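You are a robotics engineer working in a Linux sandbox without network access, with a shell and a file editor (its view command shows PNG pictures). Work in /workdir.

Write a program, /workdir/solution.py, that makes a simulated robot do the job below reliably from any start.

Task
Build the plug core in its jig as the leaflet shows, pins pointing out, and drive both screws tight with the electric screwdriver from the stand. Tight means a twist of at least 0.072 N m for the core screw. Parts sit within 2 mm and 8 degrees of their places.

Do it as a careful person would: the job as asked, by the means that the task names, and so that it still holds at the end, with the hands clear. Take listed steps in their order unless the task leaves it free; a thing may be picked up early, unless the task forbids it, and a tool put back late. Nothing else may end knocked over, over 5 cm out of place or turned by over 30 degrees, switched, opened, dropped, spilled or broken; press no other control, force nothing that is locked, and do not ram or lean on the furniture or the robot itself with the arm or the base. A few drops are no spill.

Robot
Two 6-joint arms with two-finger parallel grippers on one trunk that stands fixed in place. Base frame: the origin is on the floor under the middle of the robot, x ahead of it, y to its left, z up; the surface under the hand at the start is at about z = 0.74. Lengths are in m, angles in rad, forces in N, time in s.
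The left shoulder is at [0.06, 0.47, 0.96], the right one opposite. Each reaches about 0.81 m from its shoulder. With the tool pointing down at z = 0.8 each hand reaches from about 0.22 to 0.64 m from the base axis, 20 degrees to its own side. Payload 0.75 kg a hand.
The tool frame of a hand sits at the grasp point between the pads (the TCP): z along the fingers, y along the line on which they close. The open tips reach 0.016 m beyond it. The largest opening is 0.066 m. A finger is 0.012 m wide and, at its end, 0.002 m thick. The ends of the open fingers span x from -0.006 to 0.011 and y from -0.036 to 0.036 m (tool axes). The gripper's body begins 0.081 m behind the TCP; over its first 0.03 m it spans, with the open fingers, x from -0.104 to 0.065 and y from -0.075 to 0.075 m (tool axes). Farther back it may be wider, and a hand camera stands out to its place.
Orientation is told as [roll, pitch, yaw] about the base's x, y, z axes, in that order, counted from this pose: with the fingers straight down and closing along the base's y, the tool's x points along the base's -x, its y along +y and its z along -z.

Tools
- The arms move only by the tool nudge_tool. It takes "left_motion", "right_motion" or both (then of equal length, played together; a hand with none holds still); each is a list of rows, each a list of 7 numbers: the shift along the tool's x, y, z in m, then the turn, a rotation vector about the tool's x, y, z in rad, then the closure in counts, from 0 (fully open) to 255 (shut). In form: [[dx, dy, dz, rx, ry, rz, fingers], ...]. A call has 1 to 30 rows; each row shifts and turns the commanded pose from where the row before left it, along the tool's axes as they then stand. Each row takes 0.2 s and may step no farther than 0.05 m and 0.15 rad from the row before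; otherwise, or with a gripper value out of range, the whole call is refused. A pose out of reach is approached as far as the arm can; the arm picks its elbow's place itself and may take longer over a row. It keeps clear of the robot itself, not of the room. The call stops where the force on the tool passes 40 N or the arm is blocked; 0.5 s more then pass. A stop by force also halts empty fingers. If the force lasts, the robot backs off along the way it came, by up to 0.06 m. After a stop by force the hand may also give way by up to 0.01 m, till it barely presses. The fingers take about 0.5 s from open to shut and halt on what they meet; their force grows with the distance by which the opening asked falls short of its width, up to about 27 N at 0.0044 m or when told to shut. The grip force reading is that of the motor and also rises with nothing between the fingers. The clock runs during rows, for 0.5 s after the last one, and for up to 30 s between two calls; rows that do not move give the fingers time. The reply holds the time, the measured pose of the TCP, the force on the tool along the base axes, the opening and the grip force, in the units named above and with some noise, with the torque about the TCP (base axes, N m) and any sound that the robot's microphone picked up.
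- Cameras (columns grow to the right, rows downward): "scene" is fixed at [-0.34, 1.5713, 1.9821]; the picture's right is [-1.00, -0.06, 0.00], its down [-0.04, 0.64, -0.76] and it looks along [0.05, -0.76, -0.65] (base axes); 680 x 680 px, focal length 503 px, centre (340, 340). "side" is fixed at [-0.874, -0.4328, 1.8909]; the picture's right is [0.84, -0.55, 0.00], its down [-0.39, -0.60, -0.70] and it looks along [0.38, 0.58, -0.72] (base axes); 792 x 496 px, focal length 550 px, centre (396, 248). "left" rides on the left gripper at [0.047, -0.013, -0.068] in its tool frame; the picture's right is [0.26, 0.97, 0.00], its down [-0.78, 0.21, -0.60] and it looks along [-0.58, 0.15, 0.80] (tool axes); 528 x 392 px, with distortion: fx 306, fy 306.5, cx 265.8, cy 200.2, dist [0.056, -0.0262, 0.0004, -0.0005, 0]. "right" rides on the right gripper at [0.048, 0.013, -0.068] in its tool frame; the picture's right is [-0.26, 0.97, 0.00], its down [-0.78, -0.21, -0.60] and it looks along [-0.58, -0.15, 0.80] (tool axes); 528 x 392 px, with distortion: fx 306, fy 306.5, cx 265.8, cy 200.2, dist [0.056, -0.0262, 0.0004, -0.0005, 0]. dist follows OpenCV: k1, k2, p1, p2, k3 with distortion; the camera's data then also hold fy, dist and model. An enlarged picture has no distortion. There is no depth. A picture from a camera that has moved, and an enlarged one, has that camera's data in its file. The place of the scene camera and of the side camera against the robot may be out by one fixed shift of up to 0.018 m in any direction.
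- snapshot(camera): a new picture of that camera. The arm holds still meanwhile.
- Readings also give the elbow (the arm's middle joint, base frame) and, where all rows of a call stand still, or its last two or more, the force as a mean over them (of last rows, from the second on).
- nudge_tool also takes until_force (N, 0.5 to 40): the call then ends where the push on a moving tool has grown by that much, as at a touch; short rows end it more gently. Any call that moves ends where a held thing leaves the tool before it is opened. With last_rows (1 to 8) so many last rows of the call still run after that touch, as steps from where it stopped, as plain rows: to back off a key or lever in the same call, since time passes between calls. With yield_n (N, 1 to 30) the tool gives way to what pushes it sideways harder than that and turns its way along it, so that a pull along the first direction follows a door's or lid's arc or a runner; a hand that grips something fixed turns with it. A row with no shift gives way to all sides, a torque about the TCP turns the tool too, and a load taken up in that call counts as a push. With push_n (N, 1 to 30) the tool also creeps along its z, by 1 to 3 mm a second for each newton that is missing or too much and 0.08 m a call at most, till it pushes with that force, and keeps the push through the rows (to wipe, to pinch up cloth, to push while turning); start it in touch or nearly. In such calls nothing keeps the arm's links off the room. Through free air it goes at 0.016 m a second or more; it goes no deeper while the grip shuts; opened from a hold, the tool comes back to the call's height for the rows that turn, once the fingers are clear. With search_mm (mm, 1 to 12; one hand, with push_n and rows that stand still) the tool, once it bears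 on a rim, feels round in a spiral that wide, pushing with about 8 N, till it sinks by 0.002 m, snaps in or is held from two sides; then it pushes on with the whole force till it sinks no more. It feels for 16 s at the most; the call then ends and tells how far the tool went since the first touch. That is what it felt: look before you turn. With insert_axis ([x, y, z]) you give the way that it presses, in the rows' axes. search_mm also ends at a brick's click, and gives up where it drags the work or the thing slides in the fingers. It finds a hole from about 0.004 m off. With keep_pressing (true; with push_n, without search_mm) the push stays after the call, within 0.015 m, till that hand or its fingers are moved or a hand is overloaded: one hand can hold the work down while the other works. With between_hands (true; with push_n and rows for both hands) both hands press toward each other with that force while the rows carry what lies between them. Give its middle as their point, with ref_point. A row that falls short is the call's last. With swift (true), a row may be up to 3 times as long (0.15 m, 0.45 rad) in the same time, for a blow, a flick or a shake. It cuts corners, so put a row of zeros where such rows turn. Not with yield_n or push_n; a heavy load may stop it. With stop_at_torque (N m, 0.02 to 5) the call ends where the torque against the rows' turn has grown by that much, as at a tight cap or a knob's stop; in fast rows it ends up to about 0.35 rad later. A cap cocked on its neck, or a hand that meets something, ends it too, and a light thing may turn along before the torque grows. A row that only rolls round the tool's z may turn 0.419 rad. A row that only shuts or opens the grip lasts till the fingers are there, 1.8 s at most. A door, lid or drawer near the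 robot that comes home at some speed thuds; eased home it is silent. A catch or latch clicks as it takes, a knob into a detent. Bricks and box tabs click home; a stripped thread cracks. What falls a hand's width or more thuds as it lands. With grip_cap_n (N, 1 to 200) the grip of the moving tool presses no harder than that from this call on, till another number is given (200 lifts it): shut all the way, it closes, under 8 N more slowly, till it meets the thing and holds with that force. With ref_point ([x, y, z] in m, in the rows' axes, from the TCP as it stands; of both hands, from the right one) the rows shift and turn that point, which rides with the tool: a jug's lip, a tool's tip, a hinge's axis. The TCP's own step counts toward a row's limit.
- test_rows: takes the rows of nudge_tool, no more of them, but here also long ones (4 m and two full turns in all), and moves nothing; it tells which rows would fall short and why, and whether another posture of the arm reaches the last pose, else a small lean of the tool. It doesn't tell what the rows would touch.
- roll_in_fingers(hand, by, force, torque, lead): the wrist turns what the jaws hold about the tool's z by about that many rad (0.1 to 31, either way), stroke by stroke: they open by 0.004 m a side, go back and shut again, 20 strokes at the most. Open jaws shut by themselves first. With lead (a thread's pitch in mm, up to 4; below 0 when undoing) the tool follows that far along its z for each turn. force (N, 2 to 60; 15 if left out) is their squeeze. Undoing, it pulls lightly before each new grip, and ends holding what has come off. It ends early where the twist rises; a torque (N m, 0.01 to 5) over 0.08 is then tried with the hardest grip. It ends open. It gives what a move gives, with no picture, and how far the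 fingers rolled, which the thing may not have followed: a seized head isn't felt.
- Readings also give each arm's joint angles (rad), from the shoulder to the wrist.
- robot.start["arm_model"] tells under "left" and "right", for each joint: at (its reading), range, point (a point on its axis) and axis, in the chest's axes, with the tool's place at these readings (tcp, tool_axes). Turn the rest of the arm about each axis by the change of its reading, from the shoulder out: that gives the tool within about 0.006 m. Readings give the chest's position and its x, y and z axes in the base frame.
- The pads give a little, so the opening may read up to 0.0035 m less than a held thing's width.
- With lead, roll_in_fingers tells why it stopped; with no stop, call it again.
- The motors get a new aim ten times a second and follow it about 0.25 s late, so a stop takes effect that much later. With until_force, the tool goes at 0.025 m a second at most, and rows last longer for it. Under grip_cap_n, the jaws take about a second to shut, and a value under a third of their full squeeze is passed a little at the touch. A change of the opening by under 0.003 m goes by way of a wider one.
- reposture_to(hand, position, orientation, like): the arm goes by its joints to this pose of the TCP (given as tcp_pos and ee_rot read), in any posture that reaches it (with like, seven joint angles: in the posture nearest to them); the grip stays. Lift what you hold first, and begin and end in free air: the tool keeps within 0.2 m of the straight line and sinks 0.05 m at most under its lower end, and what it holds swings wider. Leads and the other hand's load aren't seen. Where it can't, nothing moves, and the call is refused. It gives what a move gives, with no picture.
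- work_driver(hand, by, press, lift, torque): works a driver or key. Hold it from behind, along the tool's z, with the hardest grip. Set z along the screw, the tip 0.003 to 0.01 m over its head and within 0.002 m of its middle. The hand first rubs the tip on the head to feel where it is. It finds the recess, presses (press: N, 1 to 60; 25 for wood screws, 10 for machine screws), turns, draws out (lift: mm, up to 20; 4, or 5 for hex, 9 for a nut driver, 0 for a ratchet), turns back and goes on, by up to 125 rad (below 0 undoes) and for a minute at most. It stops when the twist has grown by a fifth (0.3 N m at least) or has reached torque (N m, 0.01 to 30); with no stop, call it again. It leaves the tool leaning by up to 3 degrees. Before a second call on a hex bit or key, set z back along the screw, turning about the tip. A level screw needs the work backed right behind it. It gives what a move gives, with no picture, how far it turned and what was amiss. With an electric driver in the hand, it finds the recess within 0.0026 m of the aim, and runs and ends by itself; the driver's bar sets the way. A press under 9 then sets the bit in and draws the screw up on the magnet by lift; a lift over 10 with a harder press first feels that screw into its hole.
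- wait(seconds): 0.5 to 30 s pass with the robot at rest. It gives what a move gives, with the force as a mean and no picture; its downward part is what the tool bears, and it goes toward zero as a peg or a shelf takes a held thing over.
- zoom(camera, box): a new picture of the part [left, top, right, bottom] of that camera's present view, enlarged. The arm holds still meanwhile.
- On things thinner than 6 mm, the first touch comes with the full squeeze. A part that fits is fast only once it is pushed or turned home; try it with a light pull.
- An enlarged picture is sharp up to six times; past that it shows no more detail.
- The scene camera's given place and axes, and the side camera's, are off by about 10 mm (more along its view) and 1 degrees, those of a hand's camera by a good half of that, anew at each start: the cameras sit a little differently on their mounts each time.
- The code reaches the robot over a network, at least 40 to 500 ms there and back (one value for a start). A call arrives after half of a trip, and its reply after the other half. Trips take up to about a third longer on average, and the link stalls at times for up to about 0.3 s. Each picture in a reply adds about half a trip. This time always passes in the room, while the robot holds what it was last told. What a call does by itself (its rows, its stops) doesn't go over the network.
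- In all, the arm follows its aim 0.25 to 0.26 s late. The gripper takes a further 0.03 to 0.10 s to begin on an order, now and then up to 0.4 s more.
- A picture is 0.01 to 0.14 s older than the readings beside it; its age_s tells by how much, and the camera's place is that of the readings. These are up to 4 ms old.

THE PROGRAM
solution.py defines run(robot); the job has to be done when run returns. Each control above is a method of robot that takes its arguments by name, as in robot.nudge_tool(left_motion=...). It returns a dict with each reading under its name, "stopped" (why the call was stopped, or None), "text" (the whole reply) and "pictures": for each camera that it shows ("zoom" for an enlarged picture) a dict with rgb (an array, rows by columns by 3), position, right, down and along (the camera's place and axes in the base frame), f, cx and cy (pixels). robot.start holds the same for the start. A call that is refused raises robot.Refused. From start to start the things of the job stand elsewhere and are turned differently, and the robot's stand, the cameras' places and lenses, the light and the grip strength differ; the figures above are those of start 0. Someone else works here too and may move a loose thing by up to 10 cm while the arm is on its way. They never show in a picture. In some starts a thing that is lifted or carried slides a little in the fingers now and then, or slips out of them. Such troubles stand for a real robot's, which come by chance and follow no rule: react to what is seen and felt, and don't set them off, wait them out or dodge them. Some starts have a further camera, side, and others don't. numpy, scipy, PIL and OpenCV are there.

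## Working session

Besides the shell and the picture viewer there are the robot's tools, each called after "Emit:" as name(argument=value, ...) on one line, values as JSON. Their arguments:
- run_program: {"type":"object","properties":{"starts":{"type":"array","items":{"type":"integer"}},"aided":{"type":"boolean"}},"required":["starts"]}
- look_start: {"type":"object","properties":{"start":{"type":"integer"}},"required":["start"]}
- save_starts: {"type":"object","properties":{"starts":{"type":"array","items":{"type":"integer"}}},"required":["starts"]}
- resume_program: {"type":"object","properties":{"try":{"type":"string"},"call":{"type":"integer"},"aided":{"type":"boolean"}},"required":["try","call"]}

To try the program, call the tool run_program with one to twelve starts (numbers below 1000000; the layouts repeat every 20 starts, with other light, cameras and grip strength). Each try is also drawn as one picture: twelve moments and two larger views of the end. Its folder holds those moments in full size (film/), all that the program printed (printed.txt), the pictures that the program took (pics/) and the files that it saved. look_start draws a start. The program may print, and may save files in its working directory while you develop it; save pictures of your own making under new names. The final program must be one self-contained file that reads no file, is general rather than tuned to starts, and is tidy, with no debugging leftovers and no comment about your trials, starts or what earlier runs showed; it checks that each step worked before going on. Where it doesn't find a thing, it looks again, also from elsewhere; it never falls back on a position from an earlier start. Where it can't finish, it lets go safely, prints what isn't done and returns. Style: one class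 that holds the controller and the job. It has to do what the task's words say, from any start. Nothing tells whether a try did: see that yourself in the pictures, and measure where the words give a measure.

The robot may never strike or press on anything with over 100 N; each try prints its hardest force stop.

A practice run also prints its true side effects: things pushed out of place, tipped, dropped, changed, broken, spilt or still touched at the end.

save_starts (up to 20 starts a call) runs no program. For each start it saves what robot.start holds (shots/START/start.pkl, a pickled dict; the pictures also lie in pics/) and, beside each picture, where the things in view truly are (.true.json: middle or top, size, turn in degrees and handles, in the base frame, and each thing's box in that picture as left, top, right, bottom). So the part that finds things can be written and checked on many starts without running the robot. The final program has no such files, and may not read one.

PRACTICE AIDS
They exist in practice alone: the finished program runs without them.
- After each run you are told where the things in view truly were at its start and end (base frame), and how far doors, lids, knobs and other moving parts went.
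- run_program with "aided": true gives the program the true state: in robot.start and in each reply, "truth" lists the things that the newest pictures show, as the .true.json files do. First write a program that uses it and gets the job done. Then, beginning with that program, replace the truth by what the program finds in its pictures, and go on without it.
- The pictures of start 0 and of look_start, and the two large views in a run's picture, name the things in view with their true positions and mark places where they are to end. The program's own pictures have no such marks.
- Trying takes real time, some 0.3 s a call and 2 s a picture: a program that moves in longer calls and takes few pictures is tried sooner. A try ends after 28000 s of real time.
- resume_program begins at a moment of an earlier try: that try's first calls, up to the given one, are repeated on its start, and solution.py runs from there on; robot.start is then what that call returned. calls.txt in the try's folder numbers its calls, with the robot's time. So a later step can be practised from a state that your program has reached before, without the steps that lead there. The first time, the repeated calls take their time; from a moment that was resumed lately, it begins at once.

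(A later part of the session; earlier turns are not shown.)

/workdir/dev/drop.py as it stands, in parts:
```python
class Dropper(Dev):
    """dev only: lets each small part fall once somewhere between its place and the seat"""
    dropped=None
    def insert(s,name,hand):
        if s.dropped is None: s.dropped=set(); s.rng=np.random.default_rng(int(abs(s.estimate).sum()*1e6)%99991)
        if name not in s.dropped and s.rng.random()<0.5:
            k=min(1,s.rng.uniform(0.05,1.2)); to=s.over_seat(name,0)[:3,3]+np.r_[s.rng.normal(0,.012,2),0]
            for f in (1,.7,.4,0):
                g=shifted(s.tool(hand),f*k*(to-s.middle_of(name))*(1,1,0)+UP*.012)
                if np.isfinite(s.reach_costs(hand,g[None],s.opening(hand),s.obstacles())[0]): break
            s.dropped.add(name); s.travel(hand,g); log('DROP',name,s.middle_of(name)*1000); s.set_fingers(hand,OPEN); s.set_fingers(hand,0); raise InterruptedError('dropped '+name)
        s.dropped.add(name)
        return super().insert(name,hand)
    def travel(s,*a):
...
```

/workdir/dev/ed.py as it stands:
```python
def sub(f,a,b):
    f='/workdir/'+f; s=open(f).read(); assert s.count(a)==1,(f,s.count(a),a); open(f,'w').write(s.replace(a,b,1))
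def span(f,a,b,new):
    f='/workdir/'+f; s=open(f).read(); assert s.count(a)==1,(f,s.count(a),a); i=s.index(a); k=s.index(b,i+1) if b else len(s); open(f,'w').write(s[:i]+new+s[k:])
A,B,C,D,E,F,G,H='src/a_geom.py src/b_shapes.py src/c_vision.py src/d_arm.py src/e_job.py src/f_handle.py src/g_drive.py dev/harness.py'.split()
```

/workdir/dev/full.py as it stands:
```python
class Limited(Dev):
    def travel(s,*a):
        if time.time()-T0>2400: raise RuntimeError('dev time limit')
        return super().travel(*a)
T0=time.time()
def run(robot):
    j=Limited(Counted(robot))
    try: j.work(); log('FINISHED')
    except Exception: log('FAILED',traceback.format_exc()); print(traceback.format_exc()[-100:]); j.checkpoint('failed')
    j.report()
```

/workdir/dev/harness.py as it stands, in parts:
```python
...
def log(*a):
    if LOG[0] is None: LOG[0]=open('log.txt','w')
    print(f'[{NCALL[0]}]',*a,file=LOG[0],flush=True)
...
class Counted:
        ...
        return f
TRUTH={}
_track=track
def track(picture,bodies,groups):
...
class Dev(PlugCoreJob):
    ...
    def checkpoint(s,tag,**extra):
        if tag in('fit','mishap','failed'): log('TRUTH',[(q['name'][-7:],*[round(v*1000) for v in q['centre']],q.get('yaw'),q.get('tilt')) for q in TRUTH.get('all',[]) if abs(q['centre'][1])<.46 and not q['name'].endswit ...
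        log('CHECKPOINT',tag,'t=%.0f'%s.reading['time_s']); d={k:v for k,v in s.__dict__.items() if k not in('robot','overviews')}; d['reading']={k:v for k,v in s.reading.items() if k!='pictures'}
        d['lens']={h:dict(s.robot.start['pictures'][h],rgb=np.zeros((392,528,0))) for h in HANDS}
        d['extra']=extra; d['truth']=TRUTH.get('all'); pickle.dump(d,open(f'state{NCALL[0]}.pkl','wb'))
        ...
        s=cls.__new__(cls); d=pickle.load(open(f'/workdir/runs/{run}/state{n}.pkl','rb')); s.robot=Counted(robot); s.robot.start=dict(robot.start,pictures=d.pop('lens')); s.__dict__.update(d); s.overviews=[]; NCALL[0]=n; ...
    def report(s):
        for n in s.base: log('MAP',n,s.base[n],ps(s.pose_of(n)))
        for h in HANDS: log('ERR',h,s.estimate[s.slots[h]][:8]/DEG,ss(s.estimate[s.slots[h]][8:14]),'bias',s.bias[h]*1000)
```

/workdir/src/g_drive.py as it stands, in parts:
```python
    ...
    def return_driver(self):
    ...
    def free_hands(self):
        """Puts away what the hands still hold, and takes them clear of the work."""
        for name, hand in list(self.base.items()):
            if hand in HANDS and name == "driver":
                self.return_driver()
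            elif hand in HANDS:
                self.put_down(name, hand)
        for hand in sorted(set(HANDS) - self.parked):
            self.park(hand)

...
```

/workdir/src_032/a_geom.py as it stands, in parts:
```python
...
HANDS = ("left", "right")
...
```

```bash
cd /workdir/dev && python - <<'E'
from ed import *
sub(G,'''            if hand in HANDS and name == "driver":
                self.return_driver()''','''            if hand in HANDS and name == "driver" and self.setbacks < 6:
                self.return_driver()''')
sub(H,'''    def report(s):''','''    limit=2700
    def route_to(s,*a):
        if time.time()-T0>s.limit: raise RuntimeError('dev time limit')
        return super().route_to(*a)
    def work(s):
        try: super().work(); log('FINISHED')
        except Exception: log('FAILED',traceback.format_exc()); print(traceback.format_exc()[-100:]); s.checkpoint('failed')
        s.report()
    def report(s):''')
sub(H,'''TRUTH={}
''','''TRUTH={}; T0=time.time()
''')
open('full.py','w').write('''def run(robot):
    Dev(Counted(robot)).run()
''')
s=open('drop.py').read()
s=s.replace('def insert(s,name,hand):','def insert(s,name,hand,symmetry):').replace('super().insert(name,hand)','super().insert(name,hand,symmetry)')
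s=s[:s.index('    def travel(s,*a):')]+'''def run(robot):
    Dropper(Counted(robot)).run()
'''
open('drop.py','w').write(s)
E
cd .. && ./mk full && df -h /workdir | tail -1 && du -sh runs
```

```text
/dev/vda        252G  3.6G   78G   5% /
2.0G	runs
```

Emit:
run_program(starts=[23,45,35,37,38,40,64,79,51,66], aided=true)

```text
start 23: the program ran to its end; ended at 991 s after 706 calls; force stops 0; side effects: none; picture: runs/036_start23/film.png
truly, at the start (base frame, m): core shell middle [0.394, 0.273, 0.75], turned -95.0 degrees; core cover middle [0.379, 0.154, 0.752], turned -170.0 degrees; contact fork middle [0.343, -0.129, 0.752], turned -83.0 degrees; contact fork middle [0.35, -0.18, 0.752], turned -83.0 degrees; divider middle [0.356, -0.234, 0.752], turned -83.0 degrees; thermal cutout middle [0.465, 0.01, 0.748], turned 13.0 degrees; prong carrier middle [0.304, -0.173, 0.752], turned -83.0 degrees; core screw middle [0.31, -0.217, 0.755], turned -83.0 degrees; core screw middle [0.313, -0.249, 0.755], turned -83.0 degrees; electric cross screwdriver middle [0.439, -0.18, 0.899], turned -90.0 degrees; electric cross screwdriver shaft middle [0.44, -0.18, 0.795], turned to 0.0 degrees (shut 0.0, open 360.0); core parts holder middle [0.328, -0.183, 0.745], turned -83.0 degrees; shell tray middle [0.39, 0.226, 0.747], turned -95.0 degrees; core leaflet middle [0.635, -0.005, 0.873], turned -89.0 degrees
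truly, at the end (base frame, m): core shell middle [0.37, 0.035, 0.758], turned -89.0 degrees; core cover middle [0.37, 0.036, 0.768], turned -88.0 degrees; contact fork middle [0.376, 0.034, 0.764], turned -89.0 degrees; contact fork middle [0.363, 0.034, 0.764], turned -89.0 degrees; divider middle [0.37, 0.034, 0.764], turned -89.0 degrees; thermal cutout middle [0.37, 0.054, 0.764], turned 91.0 degrees; prong carrier middle [0.371, 0.004, 0.764], turned -88.0 degrees; rocker switch middle [0.275, 0.565, 0.765], turned -90.0 degrees; cord inlet middle [0.275, 0.507, 0.755], turned -90.0 degrees; surge module middle [0.275, 0.623, 0.754], turned -90.0 degrees; strip parts tray middle [0.345, 0.565, 0.747], turned -90.0 degrees; socket face middle [0.409, 0.507, 0.75], turned -90.0 degrees; socket face middle [0.409, 0.565, 0.75], turned -90.0 degrees; socket face middle [0.409, 0.623, 0.75], turned -90.0 degrees; electric cross screwdriver middle [0.439, -0.18, 0.899], turned -90.0 degrees; housing tray middle [0.44, -0.75, 0.747], turned -90.0 degrees
truly, parts that move: electric cross screwdriver shaft turns from 0 (shut) to 360 (open) degrees: 0 at the start, 0 to 0 on the way, 0 at the end; way bar (green end pushed in: it drives in; red: o slides from -5 (shut) to 5 (open) mm: 5 at the start, 5 to 5 on the way, 5 at the end
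Mishap: the driver cannot be made out in its stand
Mishap: the driver cannot be made out in its stand
Mishap: the driver cannot be made out in its stand
Mishap: the driver cannot be made out in its stand
Mishap: the driver cannot be made out in its stand
Mishap: the driver cannot be made out in its stand
Mishap: the driver cannot be made out in its stand
Mishap: the driver cannot be made out in its stand
Mishap: the driver cannot be made out in its stand
Mishap: the driver cannot be made out in its stand
Mishap: the driver cannot be made out in its stand
Mishap: the driver cannot be made out in its stand
t
    raise RuntimeError("too many mishaps in one step")
RuntimeError: too many mishaps in one step

Not done: the first screw is not tight; the second screw is not tight

start 45: the program ran to its end; ended at 1052 s after 787 calls; force stops 0; side effects: none; picture: runs/036_start45/film.png
truly, at the start (base frame, m): core shell middle [0.429, 0.208, 0.75], turned 178.0 degrees; core cover middle [0.388, 0.094, 0.752], turned -105.0 degrees; contact fork middle [0.409, -0.202, 0.752], turned -78.0 degrees; contact fork middle [0.42, -0.252, 0.752], turned -78.0 degrees; divider middle [0.431, -0.305, 0.752], turned -78.0 degrees; thermal cutout middle [0.504, -0.364, 0.748], turned -55.0 degrees; prong carrier middle [0.374, -0.249, 0.752], turned -78.0 degrees; core screw middle [0.384, -0.293, 0.755], turned -78.0 degrees; core screw middle [0.391, -0.324, 0.755], turned -78.0 degrees; electric cross screwdriver middle [0.539, -0.28, 0.899], turned -90.0 degrees; way bar (green end pushed in: it drives in; red: o middle [0.534, -0.28, 0.848], slid to 0.005 (shut -0.005, open 0.005); core parts holder middle [0.398, -0.257, 0.745], turned -78.0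 degrees; electric cross screwdriver shaft middle [0.54, -0.28, 0.795], turned to 0.0 degrees (shut 0.0, open 360.0); shell tray middle [0.401, 0.14, 0.747], turned -105.0 degrees
truly, at the end (base frame, m): core shell middle [0.47, -0.065, 0.758], turned -90.0 degrees; core cover middle [0.469, -0.064, 0.768], turned -91.0 degrees; contact fork middle [0.476, -0.066, 0.764], turned -90.0 degrees; prong carrier middle [0.469, -0.096, 0.764], turned -92.0 degrees; core screw middle [0.486, -0.06, 0.769], turned -22.0 degrees; core screw middle [0.453, -0.06, 0.769], turned 22.0 degrees; rocker switch middle [0.375, 0.465, 0.765], turned -90.0 degrees; surge module middle [0.375, 0.523, 0.754], turned -90.0 degrees; cord inlet middle [0.375, 0.408, 0.755], turned -90.0 degrees; safety shutter middle [0.44, 0.523, 0.75], turned -90.0 degrees; safety shutter middle [0.44, 0.465, 0.75], turned -90.0 degrees; strip parts tray middle [0.445, 0.465, 0.747], turned -90.0 degrees; safety shutter middle [0.44, 0.407, 0.75], turned -90.0 degrees; socket face middle [0.509, 0.523, 0.75], turned -90.0 degrees; socket face middle [0.509, 0.465, 0.75], turned -90.0 degrees; electric cross screwdriver middle [0.541, -0.278, 0.899], turned -89.0 degrees
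truly, parts that move: way bar (green end pushed in: it drives in; red: o slides from -5 (shut) to 5 (open) mm: 5 at the start, 5 to 5 on the way, 5 at the end; electric cross screwdriver shaft turns from 0 (shut) to 360 (open) degrees: 0 at the start, -21330.3 to 0.1 on the way, -21330.3 at the end
Mishap: the bit has not been pressed firmly into the first screw
Mishap: the bit has not been pressed firmly into the first screw
The plug core is built and both screws are tight.

start 35: the program ran to its end; ended at 1164 s after 794 calls; force stops 0; side effects: none; picture: runs/036_start35/film.png
truly, at the start (base frame, m): core shell middle [0.455, 0.241, 0.75], turned 68.0 degrees; core cover middle [0.426, 0.164, 0.752], turned -104.0 degrees; contact fork middle [0.358, -0.124, 0.752], turned -68.0 degrees; contact fork middle [0.378, -0.172, 0.752], turned -68.0 degrees; divider middle [0.398, -0.222, 0.752], turned -68.0 degrees; thermal cutout middle [0.29, 0.158, 0.748], turned -157.0 degrees; prong carrier middle [0.332, -0.176, 0.752], turned -68.0 degrees; core screw middle [0.349, -0.218, 0.755], turned -68.0 degrees; core screw middle [0.361, -0.248, 0.755], turned -68.0 degrees; electric cross screwdriver middle [0.539, -0.23, 0.899], turned -90.0 degrees; shell tray middle [0.438, 0.21, 0.747], turned -104.0 degrees; way bar (green end pushed in: it drives in; red: o middle [0.534, -0.23, 0.848], slid to 0.005 (shut -0.005, open 0.005); core parts holder middle [0.357, -0.18, 0.745], turned -68.0 degrees; core leaflet middle [0.747, 0.076, 0.873], turned -75.0 degrees; safety shutter middle [0.44, 0.457, 0.75], turned -90.0 degrees
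truly, at the end (base frame, m): core shell middle [0.468, -0.02, 0.764], turned -108.0 degrees; core cover middle [0.468, -0.017, 0.773], turned -108.0 degrees; contact fork middle [0.474, -0.022, 0.77], turned 72.0 degrees; contact fork middle [0.461, -0.018, 0.769], turned 72.0 degrees; divider middle [0.468, -0.019, 0.769], turned -108.0 degrees; thermal cutout middle [0.474, -0.001, 0.766], turned -109.0 degrees; prong carrier middle [0.459, -0.047, 0.775], turned -108.0 degrees; core screw middle [0.485, -0.018, 0.775], turned -28.0 degrees; core screw middle [0.454, -0.009, 0.773], turned -44.0 degrees; rocker switch middle [0.375, 0.515, 0.765], turned -90.0 degrees; surge module middle [0.375, 0.573, 0.754], turned -90.0 degrees; cord inlet middle [0.375, 0.457, 0.755], turned -90.0 degrees; safety shutter middle [0.44, 0.515, 0.75], turned -90.0 degrees; safety shutter middle [0.44, 0.573, 0.75], turned -90.0 degrees; safety shutter middle [0.44, 0.457, 0.75], turned -90.0 degrees; strip parts tray middle [0.445, 0.515, 0.747], turned -90.0 degrees
truly, parts that move: way bar (green end pushed in: it drives in; red: o slides from -5 (shut) to 5 (open) mm: 5 at the start, 5 to 5 on the way, 5 at the end; electric cross screwdriver shaft turns from 0 (shut) to 360 (open) degrees: 0 at the start, -9254.5 to 0 on the way, -9254.5 at the end
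Mishap: the fingers missed the cutout
Mishap: the fingers missed the cutout
Mishap: the fingers missed the cutout
Mishap: the cutout is not where it was
The plug core is built and both screws are tight.

start 37: the program ran to its end; ended at 969 s after 711 calls; force stops 0; side effects: none; picture: runs/036_start37/film.png
truly, at the start (base frame, m): core shell middle [0.425, 0.157, 0.75], turned 122.0 degrees; core cover middle [0.375, 0.076, 0.752], turned -162.0 degrees; contact fork middle [0.343, -0.115, 0.752], turned -79.0 degrees; divider middle [0.354, -0.169, 0.752], turned -79.0 degrees; thermal cutout middle [0.428, -0.126, 0.748], turned 33.0 degrees; prong carrier middle [0.298, -0.111, 0.752], turned -79.0 degrees; electric cross screwdriver middle [0.539, -0.23, 0.899], turned -90.0 degrees; way bar (green end pushed in: it drives in; red: o middle [0.534, -0.23, 0.848], slid to 0.005 (shut -0.005, open 0.005); core parts holder middle [0.322, -0.12, 0.745], turned -79.0 degrees; electric cross screwdriver shaft middle [0.54, -0.23, 0.795], turned to 0.0 degrees (shut 0.0, open 360.0); shell tray middle [0.39, 0.117, 0.747], turned -117.0 degrees
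truly, at the end (base frame, m): core shell middle [0.47, -0.015, 0.758], turned -89.0 degrees; core cover middle [0.469, -0.014, 0.768], turned -88.0 degrees; contact fork middle [0.463, -0.017, 0.764], turned -89.0 degrees; divider middle [0.47, -0.016, 0.764], turned 92.0 degrees; thermal cutout middle [0.469, 0.004, 0.764], turned -89.0 degrees; prong carrier middle [0.47, -0.046, 0.764], turned -89.0 degrees; core screw middle [0.486, -0.01, 0.769], turned 108.0 degrees; core screw middle [0.453, -0.01, 0.769], turned -17.0 degrees; rocker switch middle [0.375, 0.515, 0.765], turned -90.0 degrees; surge module middle [0.375, 0.573, 0.754], turned -90.0 degrees; cord inlet middle [0.375, 0.457, 0.755], turned -90.0 degrees; safety shutter middle [0.44, 0.515, 0.75], turned -90.0 degrees; safety shutter middle [0.44, 0.573, 0.75], turned -90.0 degrees; safety shutter middle [0.44, 0.457, 0.75], turned -90.0 degrees; strip parts tray middle [0.445, 0.515, 0.747], turned -90.0 degrees; socket face middle [0.509, 0.515, 0.75], turned -90.0 degrees
truly, parts that move: way bar (green end pushed in: it drives in; red: o slides from -5 (shut) to 5 (open) mm: 5 at the start, 5 to 5 on the way, 5 at the end; electric cross screwdriver shaft turns from 0 (shut) to 360 (open) degrees: 0 at the start, -8950.9 to 0 on the way, -8950.9 at the end
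The plug core is built and both screws are tight.

start 38: the program ran to its end; ended at 1065 s after 777 calls; force stops 0; side effects: none; picture: runs/036_start38/film.png
truly, at the start (base frame, m): core shell middle [0.494, 0.279, 0.75], turned -124.0 degrees; core cover middle [0.43, 0.182, 0.752], turned -57.0 degrees; contact fork middle [0.35, -0.167, 0.752], turned -69.0 degrees; contact fork middle [0.369, -0.215, 0.752], turned -69.0 degrees; divider middle [0.388, -0.266, 0.752], turned -69.0 degrees; thermal cutout middle [0.383, 0.053, 0.748], turned 19.0 degrees; prong carrier middle [0.323, -0.219, 0.752], turned -69.0 degrees; core screw middle [0.339, -0.261, 0.755], turned -69.0 degrees; core screw middle [0.351, -0.291, 0.755], turned -69.0 degrees; electric cross screwdriver middle [0.539, -0.23, 0.899], turned -90.0 degrees; way bar (green end pushed in: it drives in; red: o middle [0.534, -0.23, 0.848], slid to 0.005 (shut -0.005, open 0.005); core parts holder middle [0.348, -0.223, 0.745], turned -69.0 degrees; shell tray middle [0.467, 0.241, 0.747], turned -124.0 degrees
truly, at the end (base frame, m): core shell middle [0.47, -0.015, 0.758], turned -90.0 degrees; core cover middle [0.47, -0.014, 0.768], turned -90.0 degrees; contact fork middle [0.463, -0.016, 0.764], turned -89.0 degrees; divider middle [0.469, -0.016, 0.764], turned -89.0 degrees; thermal cutout middle [0.47, 0.004, 0.764], turned -91.0 degrees; prong carrier middle [0.47, -0.046, 0.764], turned -90.0 degrees; core screw middle [0.486, -0.01, 0.769], turned -15.0 degrees; core screw middle [0.453, -0.01, 0.769], turned -16.0 degrees; rocker switch middle [0.375, 0.515, 0.765], turned -90.0 degrees; surge module middle [0.375, 0.573, 0.754], turned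 -90.0 degrees; cord inlet middle [0.375, 0.457, 0.755], turned -90.0 degrees; safety shutter middle [0.44, 0.515, 0.75], turned -90.0 degrees; safety shutter middle [0.44, 0.573, 0.75], turned -90.0 degrees; safety shutter middle [0.44, 0.457, 0.75], turned -90.0 degrees; strip parts tray middle [0.445, 0.515, 0.747], turned -90.0 degrees; socket face middle [0.509, 0.515, 0.75], turned -90.0 degrees
truly, parts that move: way bar (green end pushed in: it drives in; red: o slides from -5 (shut) to 5 (open) mm: 5 at the start, 5 to 5 on the way, 5 at the end; electric cross screwdriver shaft turns from 0 (shut) to 360 (open) degrees: 0 at the start, -8409.1 to 0 on the way, -8409.1 at the end
The plug core is built and both screws are tight.

start 40: the program ran to its end; ended at 1094 s after 735 calls; force stops 0; side effects: none; picture: runs/036_start40/film.png
truly, at the start (base frame, m): core shell middle [0.313, 0.408, 0.75], turned -3.0 degrees; core cover middle [0.378, 0.303, 0.752], turned 104.0 degrees; contact fork middle [0.329, 0.112, 0.752], turned -96.0 degrees; contact fork middle [0.323, 0.061, 0.752], turned -96.0 degrees; divider middle [0.318, 0.007, 0.752], turned -96.0 degrees; thermal cutout middle [0.321, 0.194, 0.748], turned -8.0 degrees; prong carrier middle [0.281, 0.078, 0.752], turned -96.0 degrees; core screw middle [0.276, 0.033, 0.755], turned -96.0 degrees; core screw middle [0.273, 0.001, 0.755], turned -96.0 degrees; core parts holder middle [0.301, 0.063, 0.745], turned -96.0 degrees; electric cross screwdriver middle [0.489, -0.08, 0.899], turned -90.0 degrees; way bar (green end pushed in: it drives in; red: o middle [0.484, -0.08, 0.848], slid to 0.005 (shut -0.005, open 0.005); electric cross screwdriver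 shaft middle [0.49, -0.08, 0.795], turned to 0.0 degrees (shut 0.0, open 360.0); shell tray middle [0.345, 0.354, 0.747], turned -74.0 degrees; cord inlet middle [0.325, 0.607, 0.755], turned -90.0 degrees; safety shutter middle [0.39, 0.607, 0.75], turned -90.0 degrees
truly, at the end (base frame, m): core shell middle [0.418, 0.134, 0.762], turned -95.0 degrees; core cover middle [0.419, 0.137, 0.771], turned -95.0 degrees; thermal cutout middle [0.421, 0.154, 0.765], turned -96.0 degrees; prong carrier middle [0.416, 0.105, 0.771], turned -95.0 degrees; core screw middle [0.436, 0.139, 0.771], turned 23.0 degrees; core screw middle [0.403, 0.142, 0.774], turned 16.0 degrees; cord inlet middle [0.325, 0.607, 0.755], turned -90.0 degrees; rocker switch middle [0.325, 0.665, 0.765], turned -90.0 degrees; safety shutter middle [0.39, 0.607, 0.75], turned -90.0 degrees; safety shutter middle [0.39, 0.665, 0.75], turned -90.0 degrees; socket face middle [0.459, 0.607, 0.75], turned -90.0 degrees; strip parts tray middle [0.395, 0.665, 0.747], turned -90.0 degrees; surge module middle [0.325, 0.723, 0.754], turned -90.0 degrees; shell tray middle [0.345, 0.354, 0.747], turned -74.0 degrees; socket face middle [0.459, 0.665, 0.75], turned -90.0 degrees; safety shutter middle [0.39, 0.723, 0.75], turned -90.0 degrees
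truly, parts that move: way bar (green end pushed in: it drives in; red: o slides from -5 (shut) to 5 (open) mm: 5 at the start, 5 to 5 on the way, 5 at the end; electric cross screwdriver shaft turns from 0 (shut) to 360 (open) degrees: 0 at the start, -11134.9 to 0 on the way, -11134.9 at the end
The plug core is built and both screws are tight.

start 64: the program ran to its end; ended at 963 s after 685 calls; force stops 0; side effects: none; picture: runs/036_start64/film.png
truly, at the start (base frame, m): core shell middle [0.292, 0.093, 0.75], turned -93.0 degrees; core cover middle [0.286, -0.002, 0.752], turned -93.0 degrees; contact fork middle [0.393, -0.173, 0.752], turned -81.0 degrees; contact fork middle [0.401, -0.225, 0.752], turned -81.0 degrees; divider middle [0.41, -0.278, 0.752], turned -81.0 degrees; prong carrier middle [0.356, -0.219, 0.752], turned -81.0 degrees; core screw middle [0.363, -0.263, 0.755], turned -81.0 degrees; core screw middle [0.368, -0.295, 0.755], turned -81.0 degrees; electric cross screwdriver middle [0.489, -0.28, 0.899], turned -90.0 degrees; shell tray middle [0.289, 0.046, 0.747], turned -93.0 degrees; core parts holder middle [0.38, -0.228, 0.745], turned -81.0 degrees; core leaflet middle [0.65, 0.12, 0.873], turned -106.0 degrees
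truly, at the end (base frame, m): core shell middle [0.42, -0.065, 0.758], turned -91.0 degrees; core cover middle [0.42, -0.064, 0.768], turned -91.0 degrees; contact fork middle [0.427, -0.066, 0.764], turned -91.0 degrees; contact fork middle [0.413, -0.066, 0.764], turned -91.0 degrees; prong carrier middle [0.42, -0.095, 0.764], turned -91.0 degrees; core screw middle [0.437, -0.06, 0.769], turned 15.0 degrees; core screw middle [0.404, -0.06, 0.769], turned 23.0 degrees; rocker switch middle [0.325, 0.465, 0.765], turned -90.0 degrees; surge module middle [0.325, 0.523, 0.754], turned -90.0 degrees; safety shutter middle [0.39, 0.523, 0.75], turned -90.0 degrees; cord inlet middle [0.325, 0.407, 0.755], turned -90.0 degrees; safety shutter middle [0.39, 0.465, 0.75], turned -90.0 degrees; strip parts tray middle [0.395, 0.465, 0.747], turned -90.0 degrees; socket face middle [0.459, 0.523, 0.75], turned -90.0 degrees; safety shutter middle [0.39, 0.407, 0.75], turned -90.0 degrees; socket face middle [0.459, 0.465, 0.75], turned -90.0 degrees
truly, parts that move: way bar (green end pushed in: it drives in; red: o slides from -5 (shut) to 5 (open) mm: 5 at the start, 5 to 5 on the way, 5 at the end; electric cross screwdriver shaft turns from 0 (shut) to 360 (open) degrees: 0 at the start, -8553.9 to 0.2 on the way, -8553.9 at the end
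The plug core is built and both screws are tight.

start 79: the program ran to its end; ended at 1741 s after 1323 calls; force stops 0; side effects: none; picture: runs/036_start79/film.png
truly, at the start (base frame, m): core shell middle [0.464, 0.206, 0.75], turned -167.0 degrees; core cover middle [0.417, 0.104, 0.752], turned -157.0 degrees; contact fork middle [0.387, -0.198, 0.752], turned -59.0 degrees; contact fork middle [0.413, -0.243, 0.752], turned -59.0 degrees; divider middle [0.441, -0.289, 0.752], turned -59.0 degrees; thermal cutout middle [0.56, 0.048, 0.748], turned -90.0 degrees; prong carrier middle [0.369, -0.254, 0.752], turned -59.0 degrees; core screw middle [0.408, -0.32, 0.755], turned -59.0 degrees; electric cross screwdriver middle [0.589, -0.28, 0.899], turned -90.0 degrees; way bar (green end pushed in: it drives in; red: o middle [0.584, -0.28, 0.848], slid to 0.005 (shut -0.005, open 0.005); electric cross screwdriver shaft middle [0.59, -0.28, 0.795], turned to 0.0 degrees (shut 0.0, open 360.0); shell tray middle [0.449, 0.174, 0.747], turned -109.0 degrees; core parts holder middle [0.394, -0.254, 0.745], turned -59.0 degrees
truly, at the end (base frame, m): core shell middle [0.536, -0.081, 0.765], turned 20.0 degrees; core cover middle [0.534, -0.08, 0.775], turned 19.0 degrees; contact fork middle [0.534, -0.073, 0.769], turned -160.0 degrees; contact fork middle [0.538, -0.086, 0.772], turned -160.0 degrees; divider middle [0.536, -0.08, 0.771], turned 20.0 degrees; thermal cutout middle [0.517, -0.087, 0.769], turned -160.0 degrees; prong carrier middle [0.564, -0.069, 0.773], turned 20.0 degrees; electric cross screwdriver shaft middle [0.523, -0.198, 0.761], turned to -21297.3 degrees (shut 0.0, open 360.0); way bar (green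 end pushed in: it drives in; red: o middle [0.511, -0.251, 0.761], slid to 0.005 (shut -0.005, open 0.005); core parts holder middle [0.394, -0.254, 0.745], turned -60.0 degrees; electric cross screwdriver middle [0.509, -0.301, 0.761], turned -80.0 degrees; shell tray middle [0.449, 0.174, 0.747], turned -109.0 degrees; core leaflet middle [0.828, 0.002, 0.873], turned -81.0 degrees
truly, parts that move: way bar (green end pushed in: it drives in; red: o slides from -5 (shut) to 5 (open) mm: 5 at the start, 4.9 to 5 on the way, 5 at the end; electric cross screwdriver shaft turns from 0 (shut) to 360 (open) degrees: 0 at the start, -21297.3 to 0 on the way, -21297.3 at the end
Mishap: no hand can get at the cutout
Mishap: the bit has not been pressed firmly into the first screw
Mishap: the bit has not been pressed firmly into the first screw
Mishap: the bit has not been pressed firmly into the first screw
Mishap: stopped in row 6 (right hand): the held thing left the tool; the commanded pose is now the measured one
Mishap: the bit is not in the head of the first screw
Mishap: the bit is not in the head of the first screw
Mishap: the bit is not in the head of the first screw
Mishap: the bit is not in the head of the first screw
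Mishap: the bit is not in the head of the first screw
Mishap: the bit is not in the head of the first screw
Mishap: the bit is not in the head of the first screw
Mishap: the bit is not in the head of the first screw
t
    raise RuntimeError("too many mishaps in one step")
RuntimeError: too many mishaps in one step

Cannot go on: the driver does not stand in its stand
Not done: the first screw is not tight; the second screw is not tight

start 51: the program ran to its end; ended at 1239 s after 870 calls; force stops 0; side effects: none; picture: runs/036_start51/film.png
truly, at the start (base frame, m): core shell middle [0.384, 0.267, 0.75], turned 154.0 degrees; core cover middle [0.315, 0.138, 0.752], turned -83.0 degrees; contact fork middle [0.388, -0.095, 0.752], turned -94.0 degrees; contact fork middle [0.384, -0.147, 0.752], turned -94.0 degrees; divider middle [0.38, -0.201, 0.752], turned -94.0 degrees; thermal cutout middle [0.235, -0.149, 0.748], turned -136.0 degrees; prong carrier middle [0.341, -0.131, 0.752], turned -94.0 degrees; core screw middle [0.338, -0.176, 0.755], turned -94.0 degrees; core screw middle [0.336, -0.208, 0.755], turned -94.0 degrees; electric cross screwdriver middle [0.489, -0.18, 0.899], turned -90.0 degrees; way bar (green end pushed in: it drives in; red: o middle [0.484, -0.18, 0.848], slid to 0.005 (shut -0.005, open 0.005); core parts holder middle [0.362, -0.146, 0.745], turned -94.0 degrees; electric cross screwdriver shaft middle [0.49, -0.18, 0.795], turned to 0.0 degrees (shut 0.0, open 360.0); shell tray middle [0.344, 0.204, 0.747], turned -119.0 degrees; core leaflet middle [0.636, 0.235, 0.873], turned -93.0 degrees
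truly, at the end (base frame, m): core shell middle [0.42, 0.035, 0.758], turned -90.0 degrees; core cover middle [0.42, 0.036, 0.768], turned -88.0 degrees; contact fork middle [0.426, 0.034, 0.764], turned -90.0 degrees; contact fork middle [0.413, 0.034, 0.764], turned -90.0 degrees; divider middle [0.419, 0.034, 0.764], turned -90.0 degrees; thermal cutout middle [0.42, 0.054, 0.764], turned 90.0 degrees; prong carrier middle [0.42, 0.004, 0.764], turned -91.0 degrees; core screw middle [0.436, 0.04, 0.769], turned 34.0 degrees; core screw middle [0.403, 0.04, 0.769], turned 16.0 degrees; rocker switch middle [0.325, 0.565, 0.765], turned -90.0 degrees; cord inlet middle [0.325, 0.507, 0.755], turned -90.0 degrees; safety shutter middle [0.39, 0.507, 0.75], turned -90.0 degrees; strip parts tray middle [0.395, 0.565, 0.747], turned -90.0 degrees; socket face middle [0.459, 0.507, 0.75], turned -90.0 degrees; socket face middle [0.459, 0.565, 0.75], turned -90.0 degrees; socket face middle [0.459, 0.623, 0.75], turned -90.0 degrees
truly, parts that move: way bar (green end pushed in: it drives in; red: o slides from -5 (shut) to 5 (open) mm: 5 at the start, 5 to 5 on the way, 5 at the end; electric cross screwdriver shaft turns from 0 (shut) to 360 (open) degrees: 0 at the start, -29159.7 to 0 on the way, -29159.6 at the end
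Mishap: the divider is not where it was
Mishap: the bit has not been pressed firmly into the first screw
Mishap: the bit has not been pressed firmly into the first screw
Mishap: the bit has not been pressed firmly into the second screw
The plug core is built and both screws are tight.

start 66: the program ran to its end; ended at 947 s after 684 calls; force stops 0; side effects: none; picture: runs/036_start66/film.png
truly, at the start (base frame, m): core shell middle [0.361, 0.267, 0.75], turned -80.0 degrees; core cover middle [0.377, 0.174, 0.752], turned -80.0 degrees; thermal cutout middle [0.409, -0.186, 0.748], turned 169.0 degrees; prong carrier middle [0.29, -0.184, 0.752], turned -112.0 degrees; electric cross screwdriver middle [0.489, -0.23, 0.899], turned -90.0 degrees; core parts holder middle [0.306, -0.205, 0.745], turned -112.0 degrees; shell tray middle [0.369, 0.221, 0.747], turned -80.0 degrees; core leaflet middle [0.642, -0.03, 0.873], turned -85.0 degrees
truly, at the end (base frame, m): core shell middle [0.42, -0.015, 0.758], turned -91.0 degrees; core cover middle [0.42, -0.014, 0.768], turned -91.0 degrees; thermal cutout middle [0.42, 0.003, 0.764], turned -93.0 degrees; prong carrier middle [0.419, -0.046, 0.764], turned -91.0 degrees; core screw middle [0.437, -0.011, 0.769], turned 146.0 degrees; core screw middle [0.404, -0.01, 0.769], turned -88.0 degrees; rocker switch middle [0.325, 0.515, 0.765], turned -90.0 degrees; surge module middle [0.325, 0.573, 0.754], turned -90.0 degrees; cord inlet middle [0.325, 0.458, 0.755], turned -90.0 degrees; safety shutter middle [0.39, 0.515, 0.75], turned -90.0 degrees; safety shutter middle [0.39, 0.573, 0.75], turned -90.0 degrees; safety shutter middle [0.39, 0.457, 0.75], turned -90.0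 degrees; strip parts tray middle [0.395, 0.515, 0.747], turned -90.0 degrees; socket face middle [0.459, 0.515, 0.75], turned -90.0 degrees; socket face middle [0.459, 0.573, 0.75], turned -90.0 degrees; socket face middle [0.459, 0.457, 0.75], turned -90.0 degrees
truly, parts that move: way bar (green end pushed in: it drives in; red: o slides from -5 (shut) to 5 (open) mm: 5 at the start, 5 to 5 on the way, 5 at the end; electric cross screwdriver shaft turns from 0 (shut) to 360 (open) degrees: 0 at the start, -11222.3 to 0 on the way, -11221.5 at the end
Mishap: the cutout is not where it was
The plug core is built and both screws are tight.
```

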